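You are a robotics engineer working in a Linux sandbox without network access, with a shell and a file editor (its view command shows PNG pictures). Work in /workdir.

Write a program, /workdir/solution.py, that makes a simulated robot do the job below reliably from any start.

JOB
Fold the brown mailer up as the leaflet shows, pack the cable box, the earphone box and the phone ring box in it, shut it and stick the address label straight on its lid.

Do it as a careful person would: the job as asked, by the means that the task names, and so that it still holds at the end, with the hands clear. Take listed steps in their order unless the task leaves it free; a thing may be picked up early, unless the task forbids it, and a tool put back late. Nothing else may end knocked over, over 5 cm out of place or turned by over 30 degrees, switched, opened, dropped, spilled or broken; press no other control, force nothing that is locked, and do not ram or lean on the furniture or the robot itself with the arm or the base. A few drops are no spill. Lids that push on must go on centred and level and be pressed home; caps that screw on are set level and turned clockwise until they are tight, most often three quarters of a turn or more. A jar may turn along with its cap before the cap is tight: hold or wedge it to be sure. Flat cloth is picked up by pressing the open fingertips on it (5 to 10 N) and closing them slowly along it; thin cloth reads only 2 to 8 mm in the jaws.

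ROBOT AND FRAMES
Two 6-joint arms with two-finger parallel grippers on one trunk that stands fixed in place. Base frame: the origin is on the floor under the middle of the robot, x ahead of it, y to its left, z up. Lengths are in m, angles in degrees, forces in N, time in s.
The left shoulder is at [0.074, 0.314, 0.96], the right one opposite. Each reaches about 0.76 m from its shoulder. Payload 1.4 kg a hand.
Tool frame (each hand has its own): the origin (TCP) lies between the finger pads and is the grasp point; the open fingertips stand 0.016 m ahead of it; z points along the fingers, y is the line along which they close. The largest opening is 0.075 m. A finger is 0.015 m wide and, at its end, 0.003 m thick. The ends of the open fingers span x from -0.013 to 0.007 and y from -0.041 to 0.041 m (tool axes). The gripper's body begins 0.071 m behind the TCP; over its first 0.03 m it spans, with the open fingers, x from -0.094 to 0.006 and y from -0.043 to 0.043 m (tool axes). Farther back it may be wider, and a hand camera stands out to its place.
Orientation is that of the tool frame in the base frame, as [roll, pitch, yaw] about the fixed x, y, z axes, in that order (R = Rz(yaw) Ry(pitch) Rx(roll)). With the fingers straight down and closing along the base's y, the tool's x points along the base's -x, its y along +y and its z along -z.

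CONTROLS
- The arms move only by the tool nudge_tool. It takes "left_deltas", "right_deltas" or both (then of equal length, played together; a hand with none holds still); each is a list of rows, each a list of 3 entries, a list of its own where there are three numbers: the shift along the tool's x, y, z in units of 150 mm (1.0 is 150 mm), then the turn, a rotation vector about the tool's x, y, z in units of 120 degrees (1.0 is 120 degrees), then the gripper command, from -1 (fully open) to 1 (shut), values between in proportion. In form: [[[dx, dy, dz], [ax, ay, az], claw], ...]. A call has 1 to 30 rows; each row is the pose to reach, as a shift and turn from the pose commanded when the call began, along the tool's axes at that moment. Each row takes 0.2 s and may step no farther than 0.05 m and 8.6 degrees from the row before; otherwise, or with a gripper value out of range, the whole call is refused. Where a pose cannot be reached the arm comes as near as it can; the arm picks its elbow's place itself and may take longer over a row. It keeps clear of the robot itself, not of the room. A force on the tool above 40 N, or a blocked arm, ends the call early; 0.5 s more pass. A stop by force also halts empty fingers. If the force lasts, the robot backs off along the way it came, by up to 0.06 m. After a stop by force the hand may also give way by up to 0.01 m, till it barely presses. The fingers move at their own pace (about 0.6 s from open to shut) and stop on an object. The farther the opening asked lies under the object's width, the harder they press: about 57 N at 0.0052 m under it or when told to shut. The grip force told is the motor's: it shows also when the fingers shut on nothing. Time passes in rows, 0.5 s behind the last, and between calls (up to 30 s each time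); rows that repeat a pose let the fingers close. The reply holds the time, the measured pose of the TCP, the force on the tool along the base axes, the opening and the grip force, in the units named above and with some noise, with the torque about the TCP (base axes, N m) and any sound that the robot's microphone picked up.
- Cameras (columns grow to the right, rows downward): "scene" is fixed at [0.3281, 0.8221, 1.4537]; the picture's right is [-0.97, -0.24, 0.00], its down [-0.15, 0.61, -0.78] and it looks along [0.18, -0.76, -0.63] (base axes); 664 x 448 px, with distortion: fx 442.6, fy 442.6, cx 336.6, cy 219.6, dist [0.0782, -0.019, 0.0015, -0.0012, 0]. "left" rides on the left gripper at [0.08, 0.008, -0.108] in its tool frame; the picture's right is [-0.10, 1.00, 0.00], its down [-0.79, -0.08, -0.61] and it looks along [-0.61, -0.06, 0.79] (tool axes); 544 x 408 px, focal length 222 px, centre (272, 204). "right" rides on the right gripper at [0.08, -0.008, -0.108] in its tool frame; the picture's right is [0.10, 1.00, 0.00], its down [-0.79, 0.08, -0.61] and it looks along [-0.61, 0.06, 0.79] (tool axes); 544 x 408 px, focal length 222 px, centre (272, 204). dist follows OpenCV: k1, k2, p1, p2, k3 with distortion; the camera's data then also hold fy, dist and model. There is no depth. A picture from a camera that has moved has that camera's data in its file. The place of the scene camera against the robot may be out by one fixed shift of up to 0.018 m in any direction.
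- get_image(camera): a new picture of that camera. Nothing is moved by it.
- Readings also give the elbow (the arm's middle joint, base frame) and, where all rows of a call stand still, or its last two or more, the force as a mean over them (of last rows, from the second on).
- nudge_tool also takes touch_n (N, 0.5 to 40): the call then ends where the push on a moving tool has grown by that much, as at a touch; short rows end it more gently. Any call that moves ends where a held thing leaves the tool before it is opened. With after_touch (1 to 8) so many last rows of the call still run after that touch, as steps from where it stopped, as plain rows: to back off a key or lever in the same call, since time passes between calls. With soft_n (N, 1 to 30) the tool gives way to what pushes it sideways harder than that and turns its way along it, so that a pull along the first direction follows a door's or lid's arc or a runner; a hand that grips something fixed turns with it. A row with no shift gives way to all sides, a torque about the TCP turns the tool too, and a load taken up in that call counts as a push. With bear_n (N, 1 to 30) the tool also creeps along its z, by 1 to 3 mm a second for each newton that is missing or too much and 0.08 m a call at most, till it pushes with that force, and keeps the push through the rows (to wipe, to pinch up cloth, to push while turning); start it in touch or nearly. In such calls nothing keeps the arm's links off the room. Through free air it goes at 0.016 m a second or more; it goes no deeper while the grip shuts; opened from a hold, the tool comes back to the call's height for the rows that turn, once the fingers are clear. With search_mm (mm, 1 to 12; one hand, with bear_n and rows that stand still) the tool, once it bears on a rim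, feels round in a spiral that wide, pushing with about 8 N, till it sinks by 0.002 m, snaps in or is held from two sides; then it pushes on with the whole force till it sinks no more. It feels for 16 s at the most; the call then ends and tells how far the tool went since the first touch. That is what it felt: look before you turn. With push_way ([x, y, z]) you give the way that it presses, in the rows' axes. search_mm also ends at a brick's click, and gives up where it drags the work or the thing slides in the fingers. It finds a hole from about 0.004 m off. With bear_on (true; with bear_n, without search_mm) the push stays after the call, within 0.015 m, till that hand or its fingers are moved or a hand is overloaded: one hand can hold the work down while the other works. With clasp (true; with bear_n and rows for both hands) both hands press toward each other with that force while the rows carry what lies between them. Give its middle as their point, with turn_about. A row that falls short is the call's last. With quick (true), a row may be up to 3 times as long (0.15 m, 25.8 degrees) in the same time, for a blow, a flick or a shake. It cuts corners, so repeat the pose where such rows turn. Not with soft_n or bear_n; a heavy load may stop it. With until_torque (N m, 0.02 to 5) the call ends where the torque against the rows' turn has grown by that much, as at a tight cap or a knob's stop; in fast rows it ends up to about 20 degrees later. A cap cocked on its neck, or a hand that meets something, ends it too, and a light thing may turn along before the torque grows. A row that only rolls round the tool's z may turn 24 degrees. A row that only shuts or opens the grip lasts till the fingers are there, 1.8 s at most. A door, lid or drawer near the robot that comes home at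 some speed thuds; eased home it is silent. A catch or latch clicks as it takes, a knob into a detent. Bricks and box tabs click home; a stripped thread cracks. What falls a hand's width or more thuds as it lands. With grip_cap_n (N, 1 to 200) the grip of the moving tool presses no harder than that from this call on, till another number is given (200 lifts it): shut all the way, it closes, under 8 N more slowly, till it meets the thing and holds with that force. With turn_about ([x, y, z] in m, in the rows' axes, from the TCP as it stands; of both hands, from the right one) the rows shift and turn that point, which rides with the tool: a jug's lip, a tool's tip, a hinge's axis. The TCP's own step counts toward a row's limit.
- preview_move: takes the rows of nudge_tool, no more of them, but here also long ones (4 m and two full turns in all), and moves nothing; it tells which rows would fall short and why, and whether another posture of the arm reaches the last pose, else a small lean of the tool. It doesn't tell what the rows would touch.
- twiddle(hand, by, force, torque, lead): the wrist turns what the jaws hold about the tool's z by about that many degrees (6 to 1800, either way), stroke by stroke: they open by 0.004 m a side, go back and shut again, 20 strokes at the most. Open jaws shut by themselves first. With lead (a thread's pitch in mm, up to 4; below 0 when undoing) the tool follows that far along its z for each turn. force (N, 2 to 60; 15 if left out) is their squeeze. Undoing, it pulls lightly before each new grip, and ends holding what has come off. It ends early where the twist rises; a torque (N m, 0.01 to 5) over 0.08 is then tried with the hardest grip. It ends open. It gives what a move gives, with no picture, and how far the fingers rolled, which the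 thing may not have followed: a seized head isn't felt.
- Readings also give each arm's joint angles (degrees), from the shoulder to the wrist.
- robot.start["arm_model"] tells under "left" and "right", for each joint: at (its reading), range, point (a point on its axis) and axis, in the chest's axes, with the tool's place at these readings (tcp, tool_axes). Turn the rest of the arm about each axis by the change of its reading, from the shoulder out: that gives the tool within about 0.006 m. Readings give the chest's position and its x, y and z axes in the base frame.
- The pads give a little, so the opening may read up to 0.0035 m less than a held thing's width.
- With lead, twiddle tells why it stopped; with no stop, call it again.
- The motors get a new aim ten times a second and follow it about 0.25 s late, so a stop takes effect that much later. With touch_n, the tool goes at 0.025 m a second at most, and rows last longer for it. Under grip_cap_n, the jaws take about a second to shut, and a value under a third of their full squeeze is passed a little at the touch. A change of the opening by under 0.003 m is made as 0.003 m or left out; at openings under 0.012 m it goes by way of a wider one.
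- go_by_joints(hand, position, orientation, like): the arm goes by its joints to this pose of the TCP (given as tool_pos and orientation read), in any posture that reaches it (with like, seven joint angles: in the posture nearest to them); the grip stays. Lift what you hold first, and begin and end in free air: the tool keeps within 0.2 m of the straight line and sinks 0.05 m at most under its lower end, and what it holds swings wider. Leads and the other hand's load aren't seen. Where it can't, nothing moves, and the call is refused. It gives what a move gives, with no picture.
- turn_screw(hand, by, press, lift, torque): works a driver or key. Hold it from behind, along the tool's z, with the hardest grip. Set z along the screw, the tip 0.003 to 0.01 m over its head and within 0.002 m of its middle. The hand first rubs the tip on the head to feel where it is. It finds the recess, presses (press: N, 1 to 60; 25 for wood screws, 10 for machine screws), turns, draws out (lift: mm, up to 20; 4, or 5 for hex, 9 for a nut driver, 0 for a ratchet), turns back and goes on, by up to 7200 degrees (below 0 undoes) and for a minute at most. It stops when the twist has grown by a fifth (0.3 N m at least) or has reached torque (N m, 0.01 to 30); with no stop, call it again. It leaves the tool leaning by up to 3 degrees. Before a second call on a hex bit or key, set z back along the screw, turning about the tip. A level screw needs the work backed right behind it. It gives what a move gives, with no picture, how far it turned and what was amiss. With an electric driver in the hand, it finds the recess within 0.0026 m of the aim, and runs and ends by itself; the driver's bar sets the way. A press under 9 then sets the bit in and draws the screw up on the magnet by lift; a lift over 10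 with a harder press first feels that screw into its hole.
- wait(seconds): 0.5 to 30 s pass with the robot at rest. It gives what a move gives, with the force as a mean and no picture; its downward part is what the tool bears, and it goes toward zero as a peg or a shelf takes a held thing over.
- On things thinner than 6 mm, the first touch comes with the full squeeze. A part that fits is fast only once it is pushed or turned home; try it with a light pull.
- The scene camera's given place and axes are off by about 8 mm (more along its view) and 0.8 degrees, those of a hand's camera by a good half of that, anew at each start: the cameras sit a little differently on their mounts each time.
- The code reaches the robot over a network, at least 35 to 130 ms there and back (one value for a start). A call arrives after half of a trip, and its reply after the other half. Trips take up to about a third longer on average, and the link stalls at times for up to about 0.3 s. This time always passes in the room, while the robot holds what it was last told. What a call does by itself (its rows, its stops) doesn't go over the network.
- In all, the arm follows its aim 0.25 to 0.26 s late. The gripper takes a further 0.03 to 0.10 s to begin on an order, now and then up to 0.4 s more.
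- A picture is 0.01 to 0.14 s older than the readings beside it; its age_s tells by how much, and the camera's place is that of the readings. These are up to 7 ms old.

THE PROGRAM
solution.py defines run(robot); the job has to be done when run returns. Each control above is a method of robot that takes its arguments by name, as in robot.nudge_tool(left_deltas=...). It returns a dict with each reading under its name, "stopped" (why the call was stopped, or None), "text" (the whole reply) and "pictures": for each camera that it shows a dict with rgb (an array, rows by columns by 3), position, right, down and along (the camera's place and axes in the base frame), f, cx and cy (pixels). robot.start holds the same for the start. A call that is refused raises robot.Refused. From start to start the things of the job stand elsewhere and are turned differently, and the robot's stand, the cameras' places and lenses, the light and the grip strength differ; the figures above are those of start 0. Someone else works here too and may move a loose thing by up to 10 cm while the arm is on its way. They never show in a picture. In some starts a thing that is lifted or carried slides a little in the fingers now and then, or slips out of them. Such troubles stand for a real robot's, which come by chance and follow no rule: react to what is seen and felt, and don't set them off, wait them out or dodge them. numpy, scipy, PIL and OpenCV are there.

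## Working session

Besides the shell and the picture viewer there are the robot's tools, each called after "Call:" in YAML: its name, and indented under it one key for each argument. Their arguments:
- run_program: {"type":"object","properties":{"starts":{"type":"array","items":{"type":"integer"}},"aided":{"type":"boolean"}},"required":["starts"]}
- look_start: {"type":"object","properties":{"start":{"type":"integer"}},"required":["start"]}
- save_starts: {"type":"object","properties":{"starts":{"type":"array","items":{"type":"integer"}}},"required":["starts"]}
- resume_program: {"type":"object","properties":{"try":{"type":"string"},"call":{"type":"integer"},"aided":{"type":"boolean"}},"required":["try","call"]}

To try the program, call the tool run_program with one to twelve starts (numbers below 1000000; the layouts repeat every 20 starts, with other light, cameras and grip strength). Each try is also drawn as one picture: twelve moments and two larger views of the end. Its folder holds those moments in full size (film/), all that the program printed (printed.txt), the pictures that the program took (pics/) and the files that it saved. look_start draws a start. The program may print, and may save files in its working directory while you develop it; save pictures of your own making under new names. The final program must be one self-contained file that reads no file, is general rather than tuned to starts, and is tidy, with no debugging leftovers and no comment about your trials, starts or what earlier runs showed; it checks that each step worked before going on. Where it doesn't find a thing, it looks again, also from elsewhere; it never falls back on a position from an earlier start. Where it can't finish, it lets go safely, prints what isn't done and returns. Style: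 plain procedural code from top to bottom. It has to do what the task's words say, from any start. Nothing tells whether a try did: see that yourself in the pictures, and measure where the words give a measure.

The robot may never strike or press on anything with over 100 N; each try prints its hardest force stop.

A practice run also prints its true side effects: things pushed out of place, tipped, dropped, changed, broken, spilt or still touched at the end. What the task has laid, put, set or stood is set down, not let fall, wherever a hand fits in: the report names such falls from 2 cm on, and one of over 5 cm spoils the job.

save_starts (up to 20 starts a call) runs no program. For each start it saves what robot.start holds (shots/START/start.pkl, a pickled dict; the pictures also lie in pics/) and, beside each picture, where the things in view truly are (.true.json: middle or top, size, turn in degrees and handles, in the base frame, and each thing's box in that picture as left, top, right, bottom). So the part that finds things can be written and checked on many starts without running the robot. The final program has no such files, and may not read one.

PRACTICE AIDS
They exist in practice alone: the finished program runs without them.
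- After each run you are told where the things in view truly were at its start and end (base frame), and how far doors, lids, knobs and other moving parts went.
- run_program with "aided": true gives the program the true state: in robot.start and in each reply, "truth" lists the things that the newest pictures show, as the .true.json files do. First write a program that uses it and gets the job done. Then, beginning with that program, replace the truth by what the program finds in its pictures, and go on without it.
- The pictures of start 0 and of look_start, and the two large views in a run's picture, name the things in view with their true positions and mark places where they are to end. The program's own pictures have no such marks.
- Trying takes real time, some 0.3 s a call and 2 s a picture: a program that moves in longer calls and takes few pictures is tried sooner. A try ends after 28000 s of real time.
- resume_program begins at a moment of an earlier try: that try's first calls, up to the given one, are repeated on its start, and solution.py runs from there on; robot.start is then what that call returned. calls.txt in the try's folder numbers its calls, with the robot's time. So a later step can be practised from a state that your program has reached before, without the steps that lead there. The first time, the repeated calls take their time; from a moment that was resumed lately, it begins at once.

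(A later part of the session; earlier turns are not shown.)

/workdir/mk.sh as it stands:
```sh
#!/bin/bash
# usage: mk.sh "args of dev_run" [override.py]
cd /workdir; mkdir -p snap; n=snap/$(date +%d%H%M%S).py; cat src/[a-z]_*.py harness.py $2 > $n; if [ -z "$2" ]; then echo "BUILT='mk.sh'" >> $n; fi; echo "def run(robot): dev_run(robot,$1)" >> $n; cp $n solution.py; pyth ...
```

```bash
cd /workdir; cut -c1-150 runs/134_start209/printed.txt | grep -v "sync\|snag\|find_inside"; grep -n "clean=" src/g_pack.py
```

```text
resumed /workdir/st/n_593.20_-0_0.pkl
== 15 pack cable box call 592 t 594
  0 cable box 45/0 [390 190   4   5   0   0] e [-4 -2 -1] z 4 tilt 0 
   way cable box (1, -1, 34, 0) margin 64 room 28
  1 cable box 28/0 [391 190   4   5   0   0] e [-3 -2 -1] z 4 tilt 0 
   heard thud
   DROP cable box 1.55 mailer frame [-129.  -16.    8.] yaw -90 tilt 0; tray frame [ -5. 217.]
pack, try 1: the cable box slipped out.
  3  171/1 [408 -74 -99] e [-8 -4  0] front=90(+5) back=91(-2) ro=90(+1) rt=90(-5) ri=90(+5) 
  7 cable box 38/14 [ 400   50 -189    1    0    0] e [-5 -3  0] z 0 tilt 0 
  8 cable box 28/0 [ 399   50 -188    4    0    0] e [-6 -3  1] z 0 tilt 0 
   way cable box (1, 1, 19, 0) margin -5 room 15
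   way cable box (1, 1, 35, -28.0) margin -5 room 15
   slide cable box [-123.7  -23.    19.6] [-149.7  -38.    19.6] (260, 40) [79. 58. 52. 70. 83. 68.]
  12 cable box 0/38 [293 -32 -45   4   0   0] e [-103 -107  -36] z 0 tilt 0 BAD
  13 cable box 33/0 [ 389   72 -188    4    0    0] e [-7 -3  1] z 0 tilt 0 
   way cable box (1, 1, 24, 0) margin 9 room 36
  14 cable box 34/0 [ 394   73 -189    0    0    0] e [-2 -2  0] z 0 tilt 0 
   heard thud
   DROP cable box 0.3 mailer frame [-178.  -45.    8.] yaw -89 tilt 0; tray frame [ 12. 164.]
pack, try 2: the cable box slipped out.
  20 cable box 0/35 [293 -32 -45   4   0   0] e [ -93 -138  -37] z 0 tilt 0 BAD
  21 cable box 37/1 [ 379  102 -188    4    0    0] e [-7 -4  0] z 0 tilt 0 
   way cable box (1, 1, 24, 0) margin 33 room 18
  22 cable box 34/0 [ 383  103 -189    0    0    0] e [-3 -3 -1] z 0 tilt 0 
  24 held  17/0 [-0.5 -0.   0.2]
  26 cable box 16/0 [413 -41 -11   3] e [-4 -4 -1] z 3 tilt 0 
== 16 pack earphone box call 783 t 776
  27 earphone box 48/0 [388 267 177   5   0   0] e [-4 -3  0] z 4 tilt 0 
   way earphone box (0, 1, 27, 7) margin 37 room 44
  28 earphone box 32/6 [387 267 178   6   0   0] e [-5 -3  1] z 4 tilt 0 
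   DROP earphone box 1.45 mailer frame [-182.  -38.    8.] yaw 31 tilt 180; tray frame [  6. 161.]
pack, try 1: the earphone box slipped out.
  34 earphone box 9/19 [ 465 -231  -10    1    0    0] e [  73 -340   58] z 0 tilt 180 BAD
  35 earphone box 38/1 [386 104 -69   4   0   0] e [-6 -5 -1] z 0 tilt 180 
   way earphone box (0, 1, 32, 7) margin -17 room 11
   way earphone box (1, -1, 35, 0.0) margin 37 room 36
  36 earphone box 27/6 [387 104 -69   1   0   0] e [-5 -5 -1] z 0 tilt 180 
   set aside earphone box [392.6 181.9 181.1   5.1   0.    0. ] 0 [71. 65. 66. 80. 60. 65. 60.]
  40 earphone box 9/18 [ 465 -230 -182    1    0    0] e [  71 -412   -3] z 4 tilt 180 BAD
  41 earphone box 48/0 [ 390  179 -179    5    0    0] e [-4 -3  0] z 4 tilt 180 
   way earphone box (0, 1, 37, 7) margin 60 room 45
  42 earphone box 38/0 [ 390  178 -179    6    0    0] e [-4 -4  0] z 4 tilt 180 
   heard thud
   DROP earphone box 0.1 mailer frame [-271.  -49.   12.] yaw -63 tilt 180; tray frame [-1. 73.]
pack, try 2: the earphone box slipped out.
  48 earphone box 10/17 [ 449 -203  -76    1    0    0] e [  53 -401   86] z 4 tilt 180 BAD
  49 earphone box 48/0 [ 391  194 -162    5    0    0] e [-5 -4  0] z 4 tilt 180 
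   way earphone box (0, 1, 37, 7) margin 60 room 44
  50 earphone box 11/0 [ 390  282 -162    4    0    0] e [-4 -6 -1] z 4 tilt 180 
   way earphone box (0, 1, 37, 7) margin 60 room 44
  51 earphone box 34/4 [ 390  285 -161    5    0    0] e [-4 -3  0] z 4 tilt 180 
  53 held  15/0 [-0.1  0.5  0.1]
  54 pack 126/1 [408 -74 -99] e [-7 -4  0] front=90(-1) 
  55 earphone box 15/1 [ 423 -106 -100    3] e [-4 -5 -1] z 3 tilt 180 
== 17 pack phone ring box call 998 t 978
  56 phone ring box 41/0 [387 346   8   5   0   0] e [-3 -3  0] z 4 tilt 0 
   way phone ring box (0, 1, 19, 3) margin 60 room 50
  57 phone ring box 32/0 [386 347   7   5   0   0] e [-4 -2 -1] z 4 tilt 0 
   DROP phone ring box 1.5 mailer frame [-163.   -9.    8.] yaw -5 tilt 180; tray frame [-20. 188.]
pack, try 1: the phone ring box slipped out.
  59  145/0 [408 -74 -99] e [-7 -5  0] front=90(+5) 
  63 phone ring box 57/0 [ 414   79 -105    1    0    0] e [-5 -5 -1] z 0 tilt 180 
  64 phone ring box 32/0 [ 414   79 -105    1    0    0] e [-5 -5 -1] z 0 tilt 180 
   way phone ring box (0, 1, 34, 3) margin 10 room 36
  65 phone ring box 22/0 [ 416   79 -105    1    0    0] e [-3 -5 -1] z 0 tilt 180 
   heard thud
   DROP phone ring box 0.05 mailer frame [-167.  -34.    8.] yaw -6 tilt 180; tray frame [  4. 179.]
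pack, try 2: the phone ring box slipped out.
  71 phone ring box 48/0 [ 389   87 -105    1    0    0] e [-5 -5  0] z 0 tilt 180 
  72 phone ring box 29/0 [ 388   86 -105    4    0    0] e [-6 -6  0] z 0 tilt 180 
   way phone ring box (0, 1, 34, 3) margin 18 room 27
  73 phone ring box 22/0 [ 392   86 -105    1    0    0] e [-2 -6  0] z 0 tilt 180 
  75 held  12/0 [ 0.6 -0.7 -1.2]
  76 pack 107/0 [408 -74 -99] e [-7 -4  0] front=90(-1) 
  77 phone ring box 14/1 [ 383 -104  -95    3] e [ -5 -10   3] z 3 tilt 180 
== 18 end call 1162 t 1127
real 776 s, began 10:40:00
19:        clean=result.good and result.missed<.15*result.found and result.x[3]<8
```

View /workdir/runs/134_start209/film.png

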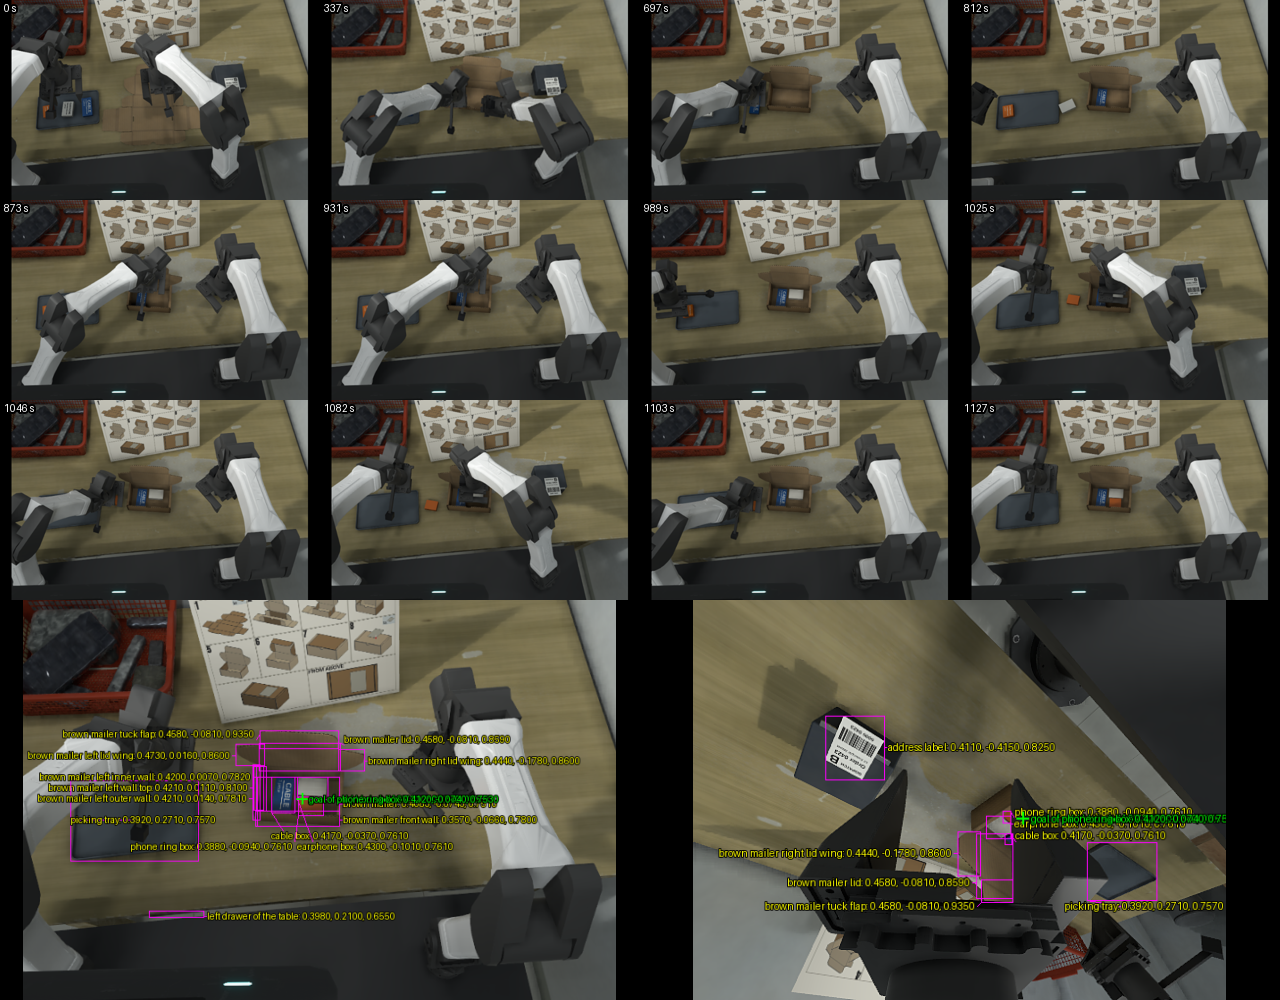

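```bash
cd /workdir; python3 build.py; cp solution.py snap/final_d.py; rm -rf src_134; cp -r src src_134; wc solution.py; python3 -m pyflakes solution.py 2>&1 | head; grep -n "dbg\|truth\|open(" solution.py | head; ls runs | sed 's/.*start//' | sort -n | uniq | tr '\n' ' '
```

```text
unused set() lines 2487 longest 120
  2487  14994 106643 solution.py
python3.13: No module named pyflakes
0 1 2 3 4 6 7 8 9 10 12 14 15 18 20 21 22 23 24 25 26 27 28 29 30 31 32 33 34 35 36 37 38 39 100 101 103 104 105 106 108 110 114 115 117 118 200 202 207 209 211 212 213 215 216 219 301 304 305 306 308 310 317 318 400 402 405 407 409 411 412 413 416 417 418 419 501 503 504 506 508 509 510 511 512 514 515 519 
```

Call:
run_program:
  starts: [600,601,602,605,607,609,611,613,615,616,617,618]

```text
start 600: the program ran to its end; ended at 938 s after 998 calls; force stops 0; side effects: none; picture: runs/135_start600/film.png
truly, at the start (base frame, m): brown mailer middle [0.441, 0.009, 0.751], turned -123.0 degrees; cable box middle [0.463, 0.318, 0.762], turned 149.0 degrees; brown mailer inside top [0.445, 0.007, 0.753], turned -123.0 degrees; earphone box middle [0.507, 0.383, 0.762], turned 141.0 degrees; phone ring box middle [0.55, 0.448, 0.762], turned 152.0 degrees; address label middle [0.511, -0.315, 0.825], turned -90.0 degrees; brown mailer right front ear middle [0.317, -0.038, 0.751], turned to -0.0 degrees (shut 90.0, open 0.0); brown mailer right wall top middle [0.36, -0.117, 0.751], turned to -0.0 degrees (shut 90.0, open 0.0); brown mailer right inner wall middle [0.343, -0.143, 0.751], turned to 0.0 degrees (shut 90.0, open 0.0); brown mailer right outer wall middle [0.378, -0.09, 0.751], turned to -0.0 degrees (shut 90.0, open 0.0); brown mailer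 front wall middle [0.374, 0.052, 0.751], turned to 0.0 degrees (shut 90.0, open 0.0); brown mailer right back ear middle [0.45, -0.124, 0.751], turned to 0.0 degrees (shut 90.0, open 0.0); brown mailer left front ear middle [0.433, 0.142, 0.751], turned to -0.0 degrees (shut 90.0, open 0.0); picking tray middle [0.507, 0.383, 0.757], turned 146.0 degrees; brown mailer back wall middle [0.509, -0.035, 0.751], turned to -0.0 degrees (shut 90.0, open 0.0); brown mailer left inner wall middle [0.54, 0.161, 0.751], turned to -0.0 degrees (shut 90.0, open 0.0)
truly, at the end (base frame, m): address label middle [0.416, 0.027, 0.809], turned -104.0 degrees; brown mailer left wall top middle [0.435, 0.125, 0.81], turned to 80.8 degrees (shut 90.0, open 0.0); brown mailer left outer wall middle [0.436, 0.128, 0.781], turned to 89.6 degrees (shut 90.0, open 0.0); brown mailer left inner wall middle [0.435, 0.121, 0.782], turned to 98.4 degrees (shut 90.0, open 0.0); brown mailer left lid wing middle [0.434, 0.112, 0.787], turned to 103.3 degrees (shut 90.0, open 0.0); picking tray middle [0.507, 0.384, 0.757], turned 146.0 degrees; label feeder middle [0.555, -0.315, 0.787], turned -90.0 degrees; brown mailer front wall middle [0.367, 0.052, 0.78], turned to 89.3 degrees (shut 90.0, open 0.0); brown mailer right wall top middle [0.4, -0.042, 0.809], turned to 90.8 degrees (shut 90.0, open 0.0); brown mailer lid middle [0.418, 0.042, 0.807], turned to 91.5 degrees (shut 90.0, open 0.0); brown mailer right outer wall middle [0.4, -0.045, 0.781], turned to 89.5 degrees (shut 90.0, open 0.0); brown mailer right inner wall middle [0.401, -0.038, 0.781], turned to 88.5 degrees (shut 90.0, open 0.0); left drawer of the table middle [0.498, 0.31, 0.655], slid to 0.0 (shut 0.0, open 0.31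); brown mailer back wall middle [0.468, 0.031, 0.781], turned to 91.2 degrees (shut 90.0, open 0.0); right drawer of the table middle [0.498, -0.29, 0.655], slid to 0.0 (shut 0.0, open 0.31)
truly, parts that move: brown mailer right front ear turns from 90 (shut) to 0 (open) degrees: -0 at the start, -1.5 to 172 on the way, 89.5 at the end; brown mailer right wall top turns from 90 (shut) to 0 (open) degrees: -0 at the start, -0.1 to 98.7 on the way, 90.8 at the end; brown mailer right inner wall turns from 90 (shut) to 0 (open) degrees: 0 at the start, -0.1 to 105.2 on the way, 88.5 at the end; brown mailer right outer wall turns from 90 (shut) to 0 (open) degrees: -0 at the start, -0 to 90.6 on the way, 89.5 at the end; brown mailer front wall turns from 90 (shut) to 0 (open) degrees: 0 at the start, 0 to 97 on the way, 89.3 at the end; brown mailer right back ear turns from 90 (shut) to 0 (open) degrees: 0 at the start, -76.8 to 172 on the way, 89.5 at the end; brown mailer left front ear turns from 90 (shut) to 0 (open) degrees: -0 at the start, -0 to 172 on the way, 89.4 at the end; brown mailer back wall turns from 90 (shut) to 0 (open) degrees: -0 at the start, -0 to 162 on the way, 91.2 at the end
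The mailer is folded, packed, shut and labelled.

start 601: the program ran to its end; ended at 902 s after 982 calls; force stops 0; side effects: none; picture: runs/135_start601/film.png
truly, at the start (base frame, m): brown mailer middle [0.418, 0.043, 0.751], turned -58.0 degrees; cable box middle [0.438, 0.452, 0.762], turned -22.0 degrees; brown mailer inside top [0.422, 0.045, 0.753], turned -58.0 degrees; earphone box middle [0.406, 0.381, 0.762], turned -30.0 degrees; phone ring box middle [0.373, 0.31, 0.762], turned -19.0 degrees; address label middle [0.454, -0.355, 0.825], turned -88.0 degrees; brown mailer front wall middle [0.35, 0.0, 0.751], turned to 0.0 degrees (shut 90.0, open 0.0); brown mailer left front ear middle [0.294, 0.092, 0.751], turned to -0.0 degrees (shut 90.0, open 0.0); brown mailer right front ear middle [0.408, -0.09, 0.751], turned to -0.0 degrees (shut 90.0, open 0.0); brown mailer left outer wall middle [0.356, 0.143, 0.751], turned to -0.0 degrees (shut 90.0, open 0.0); brown mailer right outer wall middle [0.48, -0.057, 0.751], turned to -0.0 degrees (shut 90.0, open 0.0); brown mailer left wall top middle [0.339, 0.17, 0.751], turned to -0.0 degrees (shut 90.0, open 0.0); brown mailer right wall top middle [0.497, -0.085, 0.751], turned to -0.0 degrees (shut 90.0, open 0.0); brown mailer left inner wall middle [0.323, 0.197, 0.751], turned to -0.0 degrees (shut 90.0, open 0.0); brown mailer back wall middle [0.487, 0.085, 0.751], turned to -0.0 degrees (shut 90.0, open 0.0); picking tray middle [0.406, 0.381, 0.757], turned -25.0 degrees
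truly, at the end (base frame, m): address label middle [0.4, 0.024, 0.809], turned -97.0 degrees; picking tray middle [0.406, 0.394, 0.757], turned -24.0 degrees; brown mailer left wall top middle [0.406, 0.123, 0.81], turned to 84.8 degrees (shut 90.0, open 0.0); label feeder middle [0.498, -0.354, 0.787], turned -88.0 degrees; brown mailer left outer wall middle [0.407, 0.126, 0.781], turned to 89.5 degrees (shut 90.0, open 0.0); brown mailer left inner wall middle [0.406, 0.119, 0.782], turned to 94.5 degrees (shut 90.0, open 0.0); brown mailer left lid wing middle [0.406, 0.11, 0.787], turned to 103.3 degrees (shut 90.0, open 0.0); brown mailer right wall top middle [0.392, -0.047, 0.809], turned to 90.9 degrees (shut 90.0, open 0.0); brown mailer right outer wall middle [0.391, -0.05, 0.781], turned to 89.5 degrees (shut 90.0, open 0.0); brown mailer front wall middle [0.347, 0.043, 0.78], turned to 89.3 degrees (shut 90.0, open 0.0); brown mailer tuck flap middle [0.35, 0.042, 0.779], turned to 88.0 degrees (shut 90.0, open 0.0); brown mailer lid middle [0.399, 0.038, 0.807], turned to 91.5 degrees (shut 90.0, open 0.0); brown mailer right inner wall middle [0.392, -0.043, 0.781], turned to 88.4 degrees (shut 90.0, open 0.0); brown mailer back wall middle [0.45, 0.034, 0.781], turned to 91.2 degrees (shut 90.0, open 0.0)
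truly, parts that move: brown mailer front wall turns from 90 (shut) to 0 (open) degrees: 0 at the start, 0 to 97.2 on the way, 89.3 at the end; brown mailer left front ear turns from 90 (shut) to 0 (open) degrees: -0 at the start, -0 to 172 on the way, 89.4 at the end; brown mailer right front ear turns from 90 (shut) to 0 (open) degrees: -0 at the start, -0.9 to 172 on the way, 89.5 at the end; brown mailer left outer wall turns from 90 (shut) to 0 (open) degrees: -0 at the start, -2.7 to 90.8 on the way, 89.5 at the end; brown mailer right outer wall turns from 90 (shut) to 0 (open) degrees: -0 at the start, -0 to 90.5 on the way, 89.5 at the end; brown mailer left wall top turns from 90 (shut) to 0 (open) degrees: -0 at the start, -0.2 to 91.3 on the way, 84.8 at the end; brown mailer right wall top turns from 90 (shut) to 0 (open) degrees: -0 at the start, -0 to 98.4 on the way, 90.9 at the end; brown mailer left inner wall turns from 90 (shut) to 0 (open) degrees: -0 at the start, -0 to 110.2 on the way, 94.5 at the end
The mailer is folded, packed, shut and labelled.

start 602: the program ran to its end; ended at 899 s after 970 calls; force stops 0; side effects: none; picture: runs/135_start602/film.png
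truly, at the start (base frame, m): brown mailer middle [0.359, 0.029, 0.751], turned -118.0 degrees; cable box middle [0.357, 0.289, 0.762], turned 142.0 degrees; brown mailer inside top [0.362, 0.027, 0.753], turned -118.0 degrees; earphone box middle [0.408, 0.349, 0.762], turned 134.0 degrees; phone ring box middle [0.459, 0.408, 0.762], turned 145.0 degrees; address label middle [0.461, -0.365, 0.825], turned -90.0 degrees; brown mailer right front ear middle [0.239, -0.029, 0.751], turned to -0.0 degrees (shut 90.0, open 0.0); brown mailer right outer wall middle [0.304, -0.075, 0.751], turned to -0.0 degrees (shut 90.0, open 0.0); brown mailer right wall top middle [0.289, -0.104, 0.751], turned to -0.0 degrees (shut 90.0, open 0.0); brown mailer right inner wall middle [0.275, -0.132, 0.751], turned to -0.0 degrees (shut 90.0, open 0.0); brown mailer front wall middle [0.288, 0.066, 0.751], turned to 0.0 degrees (shut 90.0, open 0.0); brown mailer right back ear middle [0.379, -0.103, 0.751], turned to 0.0 degrees (shut 90.0, open 0.0); brown mailer back wall middle [0.43, -0.008, 0.751], turned to -0.0 degrees (shut 90.0, open 0.0); brown mailer right lid wing middle [0.455, -0.132, 0.751], turned to 0.0 degrees (shut 90.0, open 0.0); brown mailer left front ear middle [0.338, 0.161, 0.751], turned to -0.0 degrees (shut 90.0, open 0.0); brown mailer left outer wall middle [0.413, 0.133, 0.751], turned to -0.0 degrees (shut 90.0, open 0.0)
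truly, at the end (base frame, m): address label middle [0.403, 0.02, 0.809], turned -97.0 degrees; picking tray middle [0.408, 0.349, 0.757], turned 139.0 degrees; label feeder middle [0.505, -0.365, 0.787], turned -90.0 degrees; brown mailer left wall top middle [0.414, 0.122, 0.81], turned to 83.2 degrees (shut 90.0, open 0.0); brown mailer left outer wall middle [0.414, 0.125, 0.781], turned to 89.6 degrees (shut 90.0, open 0.0); brown mailer left inner wall middle [0.414, 0.118, 0.782], turned to 96.0 degrees (shut 90.0, open 0.0); brown mailer left lid wing middle [0.414, 0.109, 0.787], turned to 103.3 degrees (shut 90.0, open 0.0); brown mailer right wall top middle [0.398, -0.048, 0.81], turned to 85.4 degrees (shut 90.0, open 0.0); brown mailer right outer wall middle [0.398, -0.051, 0.781], turned to 89.5 degrees (shut 90.0, open 0.0); brown mailer front wall middle [0.354, 0.042, 0.78], turned to 89.3 degrees (shut 90.0, open 0.0); brown mailer right inner wall middle [0.398, -0.044, 0.782], turned to 93.8 degrees (shut 90.0, open 0.0); brown mailer lid middle [0.406, 0.037, 0.807], turned to 91.5 degrees (shut 90.0, open 0.0); brown mailer back wall middle [0.457, 0.032, 0.781], turned to 91.2 degrees (shut 90.0, open 0.0)
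truly, parts that move: brown mailer right front ear turns from 90 (shut) to 0 (open) degrees: -0 at the start, -1.5 to 172 on the way, 89.5 at the end; brown mailer right outer wall turns from 90 (shut) to 0 (open) degrees: -0 at the start, -0 to 90.6 on the way, 89.5 at the end; brown mailer right wall top turns from 90 (shut) to 0 (open) degrees: -0 at the start, -0 to 98.8 on the way, 85.4 at the end; brown mailer right inner wall turns from 90 (shut) to 0 (open) degrees: -0 at the start, -0 to 101.8 on the way, 93.8 at the end; brown mailer front wall turns from 90 (shut) to 0 (open) degrees: 0 at the start, 0 to 97.1 on the way, 89.3 at the end; brown mailer right back ear turns from 90 (shut) to 0 (open) degrees: 0 at the start, -76.2 to 172 on the way, 89.4 at the end; brown mailer back wall turns from 90 (shut) to 0 (open) degrees: -0 at the start, -0 to 161.8 on the way, 91.2 at the end; brown mailer right lid wing turns from 90 (shut) to 0 (open) degrees: 0 at the start, -6.8 to 172 on the way, 103.2 at the end
The mailer is folded, packed, shut and labelled.

start 605: the program ran to its end; ended at 875 s after 1000 calls; force stops 0; side effects: none; picture: runs/135_start605/film.png
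truly, at the start (base frame, m): brown mailer middle [0.36, -0.032, 0.751], turned -121.0 degrees; cable box middle [0.485, 0.416, 0.762], turned -43.0 degrees; brown mailer inside top [0.364, -0.034, 0.753], turned -121.0 degrees; earphone box middle [0.429, 0.361, 0.762], turned -51.0 degrees; phone ring box middle [0.373, 0.307, 0.762], turned -40.0 degrees; address label middle [0.408, -0.407, 0.825], turned -89.0 degrees; brown mailer front wall middle [0.292, 0.01, 0.751], turned to 0.0 degrees (shut 90.0, open 0.0); brown mailer left front ear middle [0.349, 0.101, 0.751], turned to -0.0 degrees (shut 90.0, open 0.0); brown mailer right front ear middle [0.237, -0.082, 0.751], turned to -0.0 degrees (shut 90.0, open 0.0); brown mailer left inner wall middle [0.455, 0.123, 0.751], turned to -0.0 degrees (shut 90.0, open 0.0); brown mailer right outer wall middle [0.299, -0.132, 0.751], turned to -0.0 degrees (shut 90.0, open 0.0); brown mailer left wall top middle [0.438, 0.096, 0.751], turned to -0.0 degrees (shut 90.0, open 0.0); brown mailer left outer wall middle [0.422, 0.069, 0.751], turned to -0.0 degrees (shut 90.0, open 0.0); brown mailer right wall top middle [0.283, -0.16, 0.751], turned to -0.0 degrees (shut 90.0, open 0.0); picking tray middle [0.429, 0.361, 0.757], turned -46.0 degrees; brown mailer right inner wall middle [0.266, -0.187, 0.751], turned to -0.0 degrees (shut 90.0, open 0.0)
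truly, at the end (base frame, m): address label middle [0.406, 0.017, 0.809], turned -105.0 degrees; picking tray middle [0.429, 0.361, 0.757], turned -46.0 degrees; label feeder middle [0.452, -0.406, 0.787], turned -89.0 degrees; brown mailer left wall top middle [0.429, 0.111, 0.81], turned to 82.3 degrees (shut 90.0, open 0.0); brown mailer left outer wall middle [0.43, 0.115, 0.781], turned to 89.6 degrees (shut 90.0, open 0.0); brown mailer left inner wall middle [0.428, 0.108, 0.782], turned to 96.9 degrees (shut 90.0, open 0.0); brown mailer left lid wing middle [0.427, 0.099, 0.787], turned to 103.3 degrees (shut 90.0, open 0.0); brown mailer right wall top middle [0.386, -0.053, 0.809], turned to 92.7 degrees (shut 90.0, open 0.0); brown mailer front wall middle [0.357, 0.042, 0.78], turned to 89.3 degrees (shut 90.0, open 0.0); brown mailer right outer wall middle [0.385, -0.056, 0.781], turned to 89.5 degrees (shut 90.0, open 0.0); left drawer of the table middle [0.398, 0.26, 0.655], slid to 0.0 (shut 0.0, open 0.31); brown mailer right inner wall middle [0.387, -0.05, 0.781], turned to 86.6 degrees (shut 90.0, open 0.0); brown mailer lid middle [0.408, 0.029, 0.807], turned to 91.5 degrees (shut 90.0, open 0.0); brown mailer back wall middle [0.457, 0.016, 0.781], turned to 91.2 degrees (shut 90.0, open 0.0)
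truly, parts that move: brown mailer front wall turns from 90 (shut) to 0 (open) degrees: 0 at the start, -0.2 to 97 on the way, 89.3 at the end; brown mailer left front ear turns from 90 (shut) to 0 (open) degrees: -0 at the start, -0 to 172 on the way, 89.6 at the end; brown mailer right front ear turns from 90 (shut) to 0 (open) degrees: -0 at the start, -1.5 to 172 on the way, 89.5 at the end; brown mailer left inner wall turns from 90 (shut) to 0 (open) degrees: -0 at the start, -0 to 108.3 on the way, 96.9 at the end; brown mailer right outer wall turns from 90 (shut) to 0 (open) degrees: -0 at the start, -0 to 90.5 on the way, 89.5 at the end; brown mailer left wall top turns from 90 (shut) to 0 (open) degrees: -0 at the start, -0.2 to 85.2 on the way, 82.3 at the end; brown mailer left outer wall turns from 90 (shut) to 0 (open) degrees: -0 at the start, -1.2 to 90.7 on the way, 89.6 at the end; brown mailer right wall top turns from 90 (shut) to 0 (open) degrees: -0 at the start, -0 to 98.8 on the way, 92.7 at the end
The mailer is folded, packed, shut and labelled.

start 607: the program ran to its end; ended at 822 s after 958 calls; force stops 0; side effects: none; picture: runs/135_start607/film.png
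truly, at the start (base frame, m): brown mailer middle [0.306, 0.012, 0.751], turned -93.0 degrees; cable box middle [0.474, 0.304, 0.762], turned -140.0 degrees; brown mailer inside top [0.31, 0.011, 0.753], turned -93.0 degrees; earphone box middle [0.428, 0.366, 0.762], turned -148.0 degrees; phone ring box middle [0.381, 0.428, 0.762], turned -137.0 degrees; address label middle [0.411, -0.315, 0.825], turned -90.0 degrees; brown mailer front wall middle [0.226, 0.015, 0.751], turned to 0.0 degrees (shut 90.0, open 0.0); brown mailer right front ear middle [0.223, -0.092, 0.751], turned to -0.0 degrees (shut 90.0, open 0.0); brown mailer right outer wall middle [0.301, -0.106, 0.751], turned to -0.0 degrees (shut 90.0, open 0.0); brown mailer right wall top middle [0.3, -0.138, 0.751], turned to -0.0 degrees (shut 90.0, open 0.0); brown mailer back wall middle [0.387, 0.008, 0.751], turned to -0.0 degrees (shut 90.0, open 0.0); brown mailer right back ear middle [0.381, -0.099, 0.751], turned to 0.0 degrees (shut 90.0, open 0.0); brown mailer right inner wall middle [0.298, -0.17, 0.751], turned to -0.0 degrees (shut 90.0, open 0.0); brown mailer left front ear middle [0.232, 0.122, 0.751], turned to -0.0 degrees (shut 90.0, open 0.0); brown mailer left outer wall middle [0.312, 0.129, 0.751], turned to -0.0 degrees (shut 90.0, open 0.0); brown mailer left back ear middle [0.39, 0.115, 0.751], turned to 0.0 degrees (shut 90.0, open 0.0)
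truly, at the end (base frame, m): address label middle [0.4, 0.028, 0.809], turned -96.0 degrees; label feeder middle [0.455, -0.315, 0.787], turned -90.0 degrees; picking tray middle [0.431, 0.368, 0.757], turned -141.0 degrees; brown mailer left wall top middle [0.411, 0.126, 0.81], turned to 87.4 degrees (shut 90.0, open 0.0); brown mailer left outer wall middle [0.411, 0.13, 0.781], turned to 89.5 degrees (shut 90.0, open 0.0); brown mailer left inner wall middle [0.41, 0.123, 0.782], turned to 91.9 degrees (shut 90.0, open 0.0); brown mailer left lid wing middle [0.41, 0.113, 0.787], turned to 103.3 degrees (shut 90.0, open 0.0); brown mailer right wall top middle [0.394, -0.043, 0.809], turned to 92.2 degrees (shut 90.0, open 0.0); brown mailer front wall middle [0.35, 0.047, 0.78], turned to 89.3 degrees (shut 90.0, open 0.0); brown mailer lid middle [0.402, 0.041, 0.807], turned to 91.5 degrees (shut 90.0, open 0.0); brown mailer right outer wall middle [0.393, -0.047, 0.781], turned to 89.5 degrees (shut 90.0, open 0.0); brown mailer right inner wall middle [0.394, -0.039, 0.781], turned to 87.1 degrees (shut 90.0, open 0.0); brown mailer back wall middle [0.453, 0.036, 0.781], turned to 91.2 degrees (shut 90.0, open 0.0)
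truly, parts that move: brown mailer front wall turns from 90 (shut) to 0 (open) degrees: 0 at the start, 0 to 97.8 on the way, 89.3 at the end; brown mailer right front ear turns from 90 (shut) to 0 (open) degrees: -0 at the start, -1.4 to 172 on the way, 89.5 at the end; brown mailer right outer wall turns from 90 (shut) to 0 (open) degrees: -0 at the start, -0 to 90.5 on the way, 89.5 at the end; brown mailer right wall top turns from 90 (shut) to 0 (open) degrees: -0 at the start, -0.1 to 98.3 on the way, 92.2 at the end; brown mailer back wall turns from 90 (shut) to 0 (open) degrees: -0 at the start, -0 to 162.2 on the way, 91.2 at the end; brown mailer right back ear turns from 90 (shut) to 0 (open) degrees: 0 at the start, -77.5 to 172 on the way, 89.4 at the end; brown mailer right inner wall turns from 90 (shut) to 0 (open) degrees: -0 at the start, -0.1 to 106 on the way, 87.1 at the end; brown mailer left front ear turns from 90 (shut) to 0 (open) degrees: -0 at the start, -0 to 172 on the way, 89.5 at the end
The mailer is folded, packed, shut and labelled.

start 609: the program ran to its end; ended at 870 s after 974 calls; force stops 0; side effects: none; picture: runs/135_start609/film.png
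truly, at the start (base frame, m): brown mailer middle [0.324, -0.079, 0.751], turned -93.0 degrees; cable box middle [0.395, 0.192, 0.762], turned -175.0 degrees; brown mailer inside top [0.328, -0.079, 0.753], turned -93.0 degrees; earphone box middle [0.392, 0.27, 0.762], turned 177.0 degrees; phone ring box middle [0.39, 0.348, 0.762], turned -172.0 degrees; address label middle [0.411, -0.415, 0.825], turned -90.0 degrees; brown mailer right outer wall middle [0.317, -0.196, 0.751], turned to -0.0 degrees (shut 90.0, open 0.0); brown mailer front wall middle [0.244, -0.074, 0.751], turned to 0.0 degrees (shut 90.0, open 0.0); brown mailer back wall middle [0.404, -0.084, 0.751], turned to -0.0 degrees (shut 90.0, open 0.0); brown mailer right front ear middle [0.239, -0.182, 0.751], turned to -0.0 degrees (shut 90.0, open 0.0); brown mailer right back ear middle [0.397, -0.191, 0.751], turned to 0.0 degrees (shut 90.0, open 0.0); brown mailer right wall top middle [0.315, -0.229, 0.751], turned to -0.0 degrees (shut 90.0, open 0.0); brown mailer right inner wall middle [0.313, -0.26, 0.751], turned to -0.0 degrees (shut 90.0, open 0.0); brown mailer left outer wall middle [0.33, 0.038, 0.751], turned to -0.0 degrees (shut 90.0, open 0.0); brown mailer left front ear middle [0.251, 0.033, 0.751], turned to -0.0 degrees (shut 90.0, open 0.0); brown mailer left back ear middle [0.409, 0.024, 0.751], turned to 0.0 degrees (shut 90.0, open 0.0)
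truly, at the end (base frame, m): address label middle [0.405, 0.035, 0.809], turned -98.0 degrees; picking tray middle [0.392, 0.272, 0.757], turned -178.0 degrees; label feeder middle [0.455, -0.415, 0.787], turned -90.0 degrees; brown mailer left wall top middle [0.417, 0.135, 0.81], turned to 86.1 degrees (shut 90.0, open 0.0); brown mailer left outer wall middle [0.417, 0.139, 0.781], turned to 89.5 degrees (shut 90.0, open 0.0); brown mailer left inner wall middle [0.416, 0.131, 0.782], turned to 93.2 degrees (shut 90.0, open 0.0); brown mailer left lid wing middle [0.416, 0.122, 0.787], turned to 103.3 degrees (shut 90.0, open 0.0); brown mailer front wall middle [0.356, 0.056, 0.78], turned to 89.3 degrees (shut 90.0, open 0.0); brown mailer right wall top middle [0.398, -0.034, 0.809], turned to 92.5 degrees (shut 90.0, open 0.0); brown mailer lid middle [0.408, 0.051, 0.807], turned to 91.5 degrees (shut 90.0, open 0.0); brown mailer right outer wall middle [0.398, -0.037, 0.781], turned to 89.5 degrees (shut 90.0, open 0.0); brown mailer right inner wall middle [0.399, -0.03, 0.781], turned to 86.8 degrees (shut 90.0, open 0.0); left drawer of the table middle [0.398, 0.21, 0.655], slid to 0.0 (shut 0.0, open 0.31); brown mailer back wall middle [0.458, 0.045, 0.781], turned to 91.2 degrees (shut 90.0, open 0.0)
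truly, parts that move: brown mailer right outer wall turns from 90 (shut) to 0 (open) degrees: -0 at the start, -0 to 90.8 on the way, 89.5 at the end; brown mailer front wall turns from 90 (shut) to 0 (open) degrees: 0 at the start, -1.6 to 98.4 on the way, 89.3 at the end; brown mailer back wall turns from 90 (shut) to 0 (open) degrees: -0 at the start, -0 to 161.7 on the way, 91.2 at the end; brown mailer right front ear turns from 90 (shut) to 0 (open) degrees: -0 at the start, -1.2 to 172 on the way, 89.5 at the end; brown mailer right back ear turns from 90 (shut) to 0 (open) degrees: 0 at the start, -75.9 to 172 on the way, 89.6 at the end; brown mailer right wall top turns from 90 (shut) to 0 (open) degrees: -0 at the start, -0 to 98.7 on the way, 92.5 at the end; brown mailer right inner wall turns from 90 (shut) to 0 (open) degrees: -0 at the start, -0 to 106.6 on the way, 86.8 at the end; brown mailer left outer wall turns from 90 (shut) to 0 (open) degrees: -0 at the start, -0.1 to 90.8 on the way, 89.5 at the end
The mailer is folded, packed, shut and labelled.

start 611: the program ran to its end; ended at 844 s after 968 calls; force stops 0; side effects: none; picture: runs/135_start611/film.png
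truly, at the start (base frame, m): brown mailer middle [0.341, 0.075, 0.751], turned -102.0 degrees; cable box middle [0.5, 0.383, 0.762], turned -115.0 degrees; brown mailer inside top [0.345, 0.075, 0.753], turned -102.0 degrees; earphone box middle [0.431, 0.42, 0.762], turned -123.0 degrees; phone ring box middle [0.362, 0.457, 0.762], turned -112.0 degrees; address label middle [0.461, -0.265, 0.825], turned -90.0 degrees; brown mailer right front ear middle [0.241, -0.013, 0.751], turned to -0.0 degrees (shut 90.0, open 0.0); brown mailer right outer wall middle [0.316, -0.039, 0.751], turned to -0.0 degrees (shut 90.0, open 0.0); brown mailer right wall top middle [0.31, -0.071, 0.751], turned to -0.0 degrees (shut 90.0, open 0.0); brown mailer right inner wall middle [0.303, -0.102, 0.751], turned to -0.0 degrees (shut 90.0, open 0.0); brown mailer front wall middle [0.263, 0.092, 0.751], turned to -0.0 degrees (shut 90.0, open 0.0); brown mailer right back ear middle [0.396, -0.046, 0.751], turned to 0.0 degrees (shut 90.0, open 0.0); brown mailer back wall middle [0.42, 0.059, 0.751], turned to -0.0 degrees (shut 90.0, open 0.0); brown mailer right lid wing middle [0.477, -0.054, 0.751], turned to 0.0 degrees (shut 90.0, open 0.0); brown mailer left front ear middle [0.286, 0.197, 0.751], turned to -0.0 degrees (shut 90.0, open 0.0); brown mailer left outer wall middle [0.366, 0.19, 0.751], turned to -0.0 degrees (shut 90.0, open 0.0)
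truly, at the end (base frame, m): address label middle [0.403, 0.037, 0.809], turned -97.0 degrees; brown mailer left wall top middle [0.416, 0.134, 0.81], turned to 84.0 degrees (shut 90.0, open 0.0); picking tray middle [0.431, 0.42, 0.757], turned -118.0 degrees; brown mailer left outer wall middle [0.416, 0.138, 0.781], turned to 89.5 degrees (shut 90.0, open 0.0); brown mailer left inner wall middle [0.415, 0.131, 0.782], turned to 95.3 degrees (shut 90.0, open 0.0); brown mailer left lid wing middle [0.415, 0.121, 0.787], turned to 103.3 degrees (shut 90.0, open 0.0); label feeder middle [0.505, -0.265, 0.787], turned -90.0 degrees; brown mailer front wall middle [0.354, 0.056, 0.78], turned to 89.3 degrees (shut 90.0, open 0.0); brown mailer lid middle [0.406, 0.05, 0.807], turned to 91.5 degrees (shut 90.0, open 0.0); brown mailer right wall top middle [0.395, -0.035, 0.809], turned to 91.3 degrees (shut 90.0, open 0.0); brown mailer right outer wall middle [0.394, -0.038, 0.781], turned to 89.5 degrees (shut 90.0, open 0.0); brown mailer back wall middle [0.456, 0.044, 0.781], turned to 91.2 degrees (shut 90.0, open 0.0); brown mailer right inner wall middle [0.395, -0.031, 0.781], turned to 88.0 degrees (shut 90.0, open 0.0); right drawer of the table middle [0.448, -0.24, 0.655], slid to 0.0 (shut 0.0, open 0.31)
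truly, parts that move: brown mailer right front ear turns from 90 (shut) to 0 (open) degrees: -0 at the start, -1.4 to 172 on the way, 89.4 at the end; brown mailer right outer wall turns from 90 (shut) to 0 (open) degrees: -0 at the start, -0 to 90.5 on the way, 89.5 at the end; brown mailer right wall top turns from 90 (shut) to 0 (open) degrees: -0 at the start, -0 to 98.1 on the way, 91.3 at the end; brown mailer right inner wall turns from 90 (shut) to 0 (open) degrees: -0 at the start, -0 to 106.2 on the way, 88 at the end; brown mailer front wall turns from 90 (shut) to 0 (open) degrees: -0 at the start, -0 to 97.8 on the way, 89.3 at the end; brown mailer right back ear turns from 90 (shut) to 0 (open) degrees: 0 at the start, -77.2 to 172 on the way, 89.4 at the end; brown mailer back wall turns from 90 (shut) to 0 (open) degrees: -0 at the start, -0 to 162.1 on the way, 91.2 at the end; brown mailer right lid wing turns from 90 (shut) to 0 (open) degrees: 0 at the start, -7 to 172 on the way, 103.2 at the end
The mailer is folded, packed, shut and labelled.

start 613: the program ran to its end; ended at 876 s after 976 calls; force stops 0; side effects: none; picture: runs/135_start613/film.png
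truly, at the start (base frame, m): brown mailer middle [0.286, -0.081, 0.751], turned -104.0 degrees; cable box middle [0.338, 0.367, 0.762], turned 55.0 degrees; brown mailer inside top [0.29, -0.082, 0.753], turned -104.0 degrees; earphone box middle [0.4, 0.32, 0.762], turned 47.0 degrees; phone ring box middle [0.462, 0.272, 0.762], turned 58.0 degrees; address label middle [0.361, -0.415, 0.825], turned -90.0 degrees; brown mailer left inner wall middle [0.329, 0.095, 0.751], turned to -0.0 degrees (shut 90.0, open 0.0); brown mailer front wall middle [0.208, -0.062, 0.751], turned to 0.0 degrees (shut 90.0, open 0.0); brown mailer left wall top middle [0.322, 0.064, 0.751], turned to -0.0 degrees (shut 90.0, open 0.0); picking tray middle [0.4, 0.32, 0.757], turned 52.0 degrees; brown mailer back wall middle [0.364, -0.1, 0.751], turned to -0.0 degrees (shut 90.0, open 0.0); brown mailer left outer wall middle [0.314, 0.033, 0.751], turned to -0.0 degrees (shut 90.0, open 0.0); brown mailer left front ear middle [0.235, 0.042, 0.751], turned to -0.0 degrees (shut 90.0, open 0.0); brown mailer right front ear middle [0.183, -0.166, 0.751], turned to -0.0 degrees (shut 90.0, open 0.0); brown mailer right outer wall middle [0.257, -0.195, 0.751], turned to -0.0 degrees (shut 90.0, open 0.0); brown mailer left back ear middle [0.388, 0.004, 0.751], turned to 0.0 degrees (shut 90.0, open 0.0)
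truly, at the end (base frame, m): brown mailer middle [0.399, 0.033, 0.751], turned -98.0 degrees; address label middle [0.4, 0.02, 0.809], turned -96.0 degrees; label feeder middle [0.405, -0.415, 0.787], turned -90.0 degrees; picking tray middle [0.402, 0.322, 0.757], turned 54.0 degrees; brown mailer left wall top middle [0.411, 0.117, 0.81], turned to 88.2 degrees (shut 90.0, open 0.0); brown mailer left outer wall middle [0.411, 0.121, 0.781], turned to 89.5 degrees (shut 90.0, open 0.0); brown mailer left inner wall middle [0.41, 0.114, 0.782], turned to 91.1 degrees (shut 90.0, open 0.0); brown mailer left lid wing middle [0.41, 0.104, 0.787], turned to 103.3 degrees (shut 90.0, open 0.0); brown mailer right wall top middle [0.387, -0.051, 0.81], turned to 89.3 degrees (shut 90.0, open 0.0); brown mailer right outer wall middle [0.386, -0.055, 0.781], turned to 89.5 degrees (shut 90.0, open 0.0); brown mailer front wall middle [0.347, 0.04, 0.78], turned to 89.3 degrees (shut 90.0, open 0.0); brown mailer right inner wall middle [0.387, -0.047, 0.781], turned to 90.0 degrees (shut 90.0, open 0.0); brown mailer lid middle [0.399, 0.033, 0.807], turned to 91.5 degrees (shut 90.0, open 0.0); brown mailer back wall middle [0.449, 0.026, 0.781], turned to 91.2 degrees (shut 90.0, open 0.0)
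truly, parts that move: brown mailer left inner wall turns from 90 (shut) to 0 (open) degrees: -0 at the start, -0 to 106.1 on the way, 91.1 at the end; brown mailer front wall turns from 90 (shut) to 0 (open) degrees: 0 at the start, -0.2 to 97.7 on the way, 89.3 at the end; brown mailer left wall top turns from 90 (shut) to 0 (open) degrees: -0 at the start, -0.1 to 88.6 on the way, 88.2 at the end; brown mailer back wall turns from 90 (shut) to 0 (open) degrees: -0 at the start, -0 to 162.1 on the way, 91.2 at the end; brown mailer left outer wall turns from 90 (shut) to 0 (open) degrees: -0 at the start, -3 to 90.4 on the way, 89.5 at the end; brown mailer left front ear turns from 90 (shut) to 0 (open) degrees: -0 at the start, -0 to 172 on the way, 89.4 at the end; brown mailer right front ear turns from 90 (shut) to 0 (open) degrees: -0 at the start, -1.2 to 172 on the way, 89.5 at the end; brown mailer right outer wall turns from 90 (shut) to 0 (open) degrees: -0 at the start, -0 to 90.5 on the way, 89.5 at the end
The mailer is folded, packed, shut and labelled.

start 615: the program ran to its end; ended at 894 s after 1032 calls; force stops 0; side effects: none; picture: runs/135_start615/film.png
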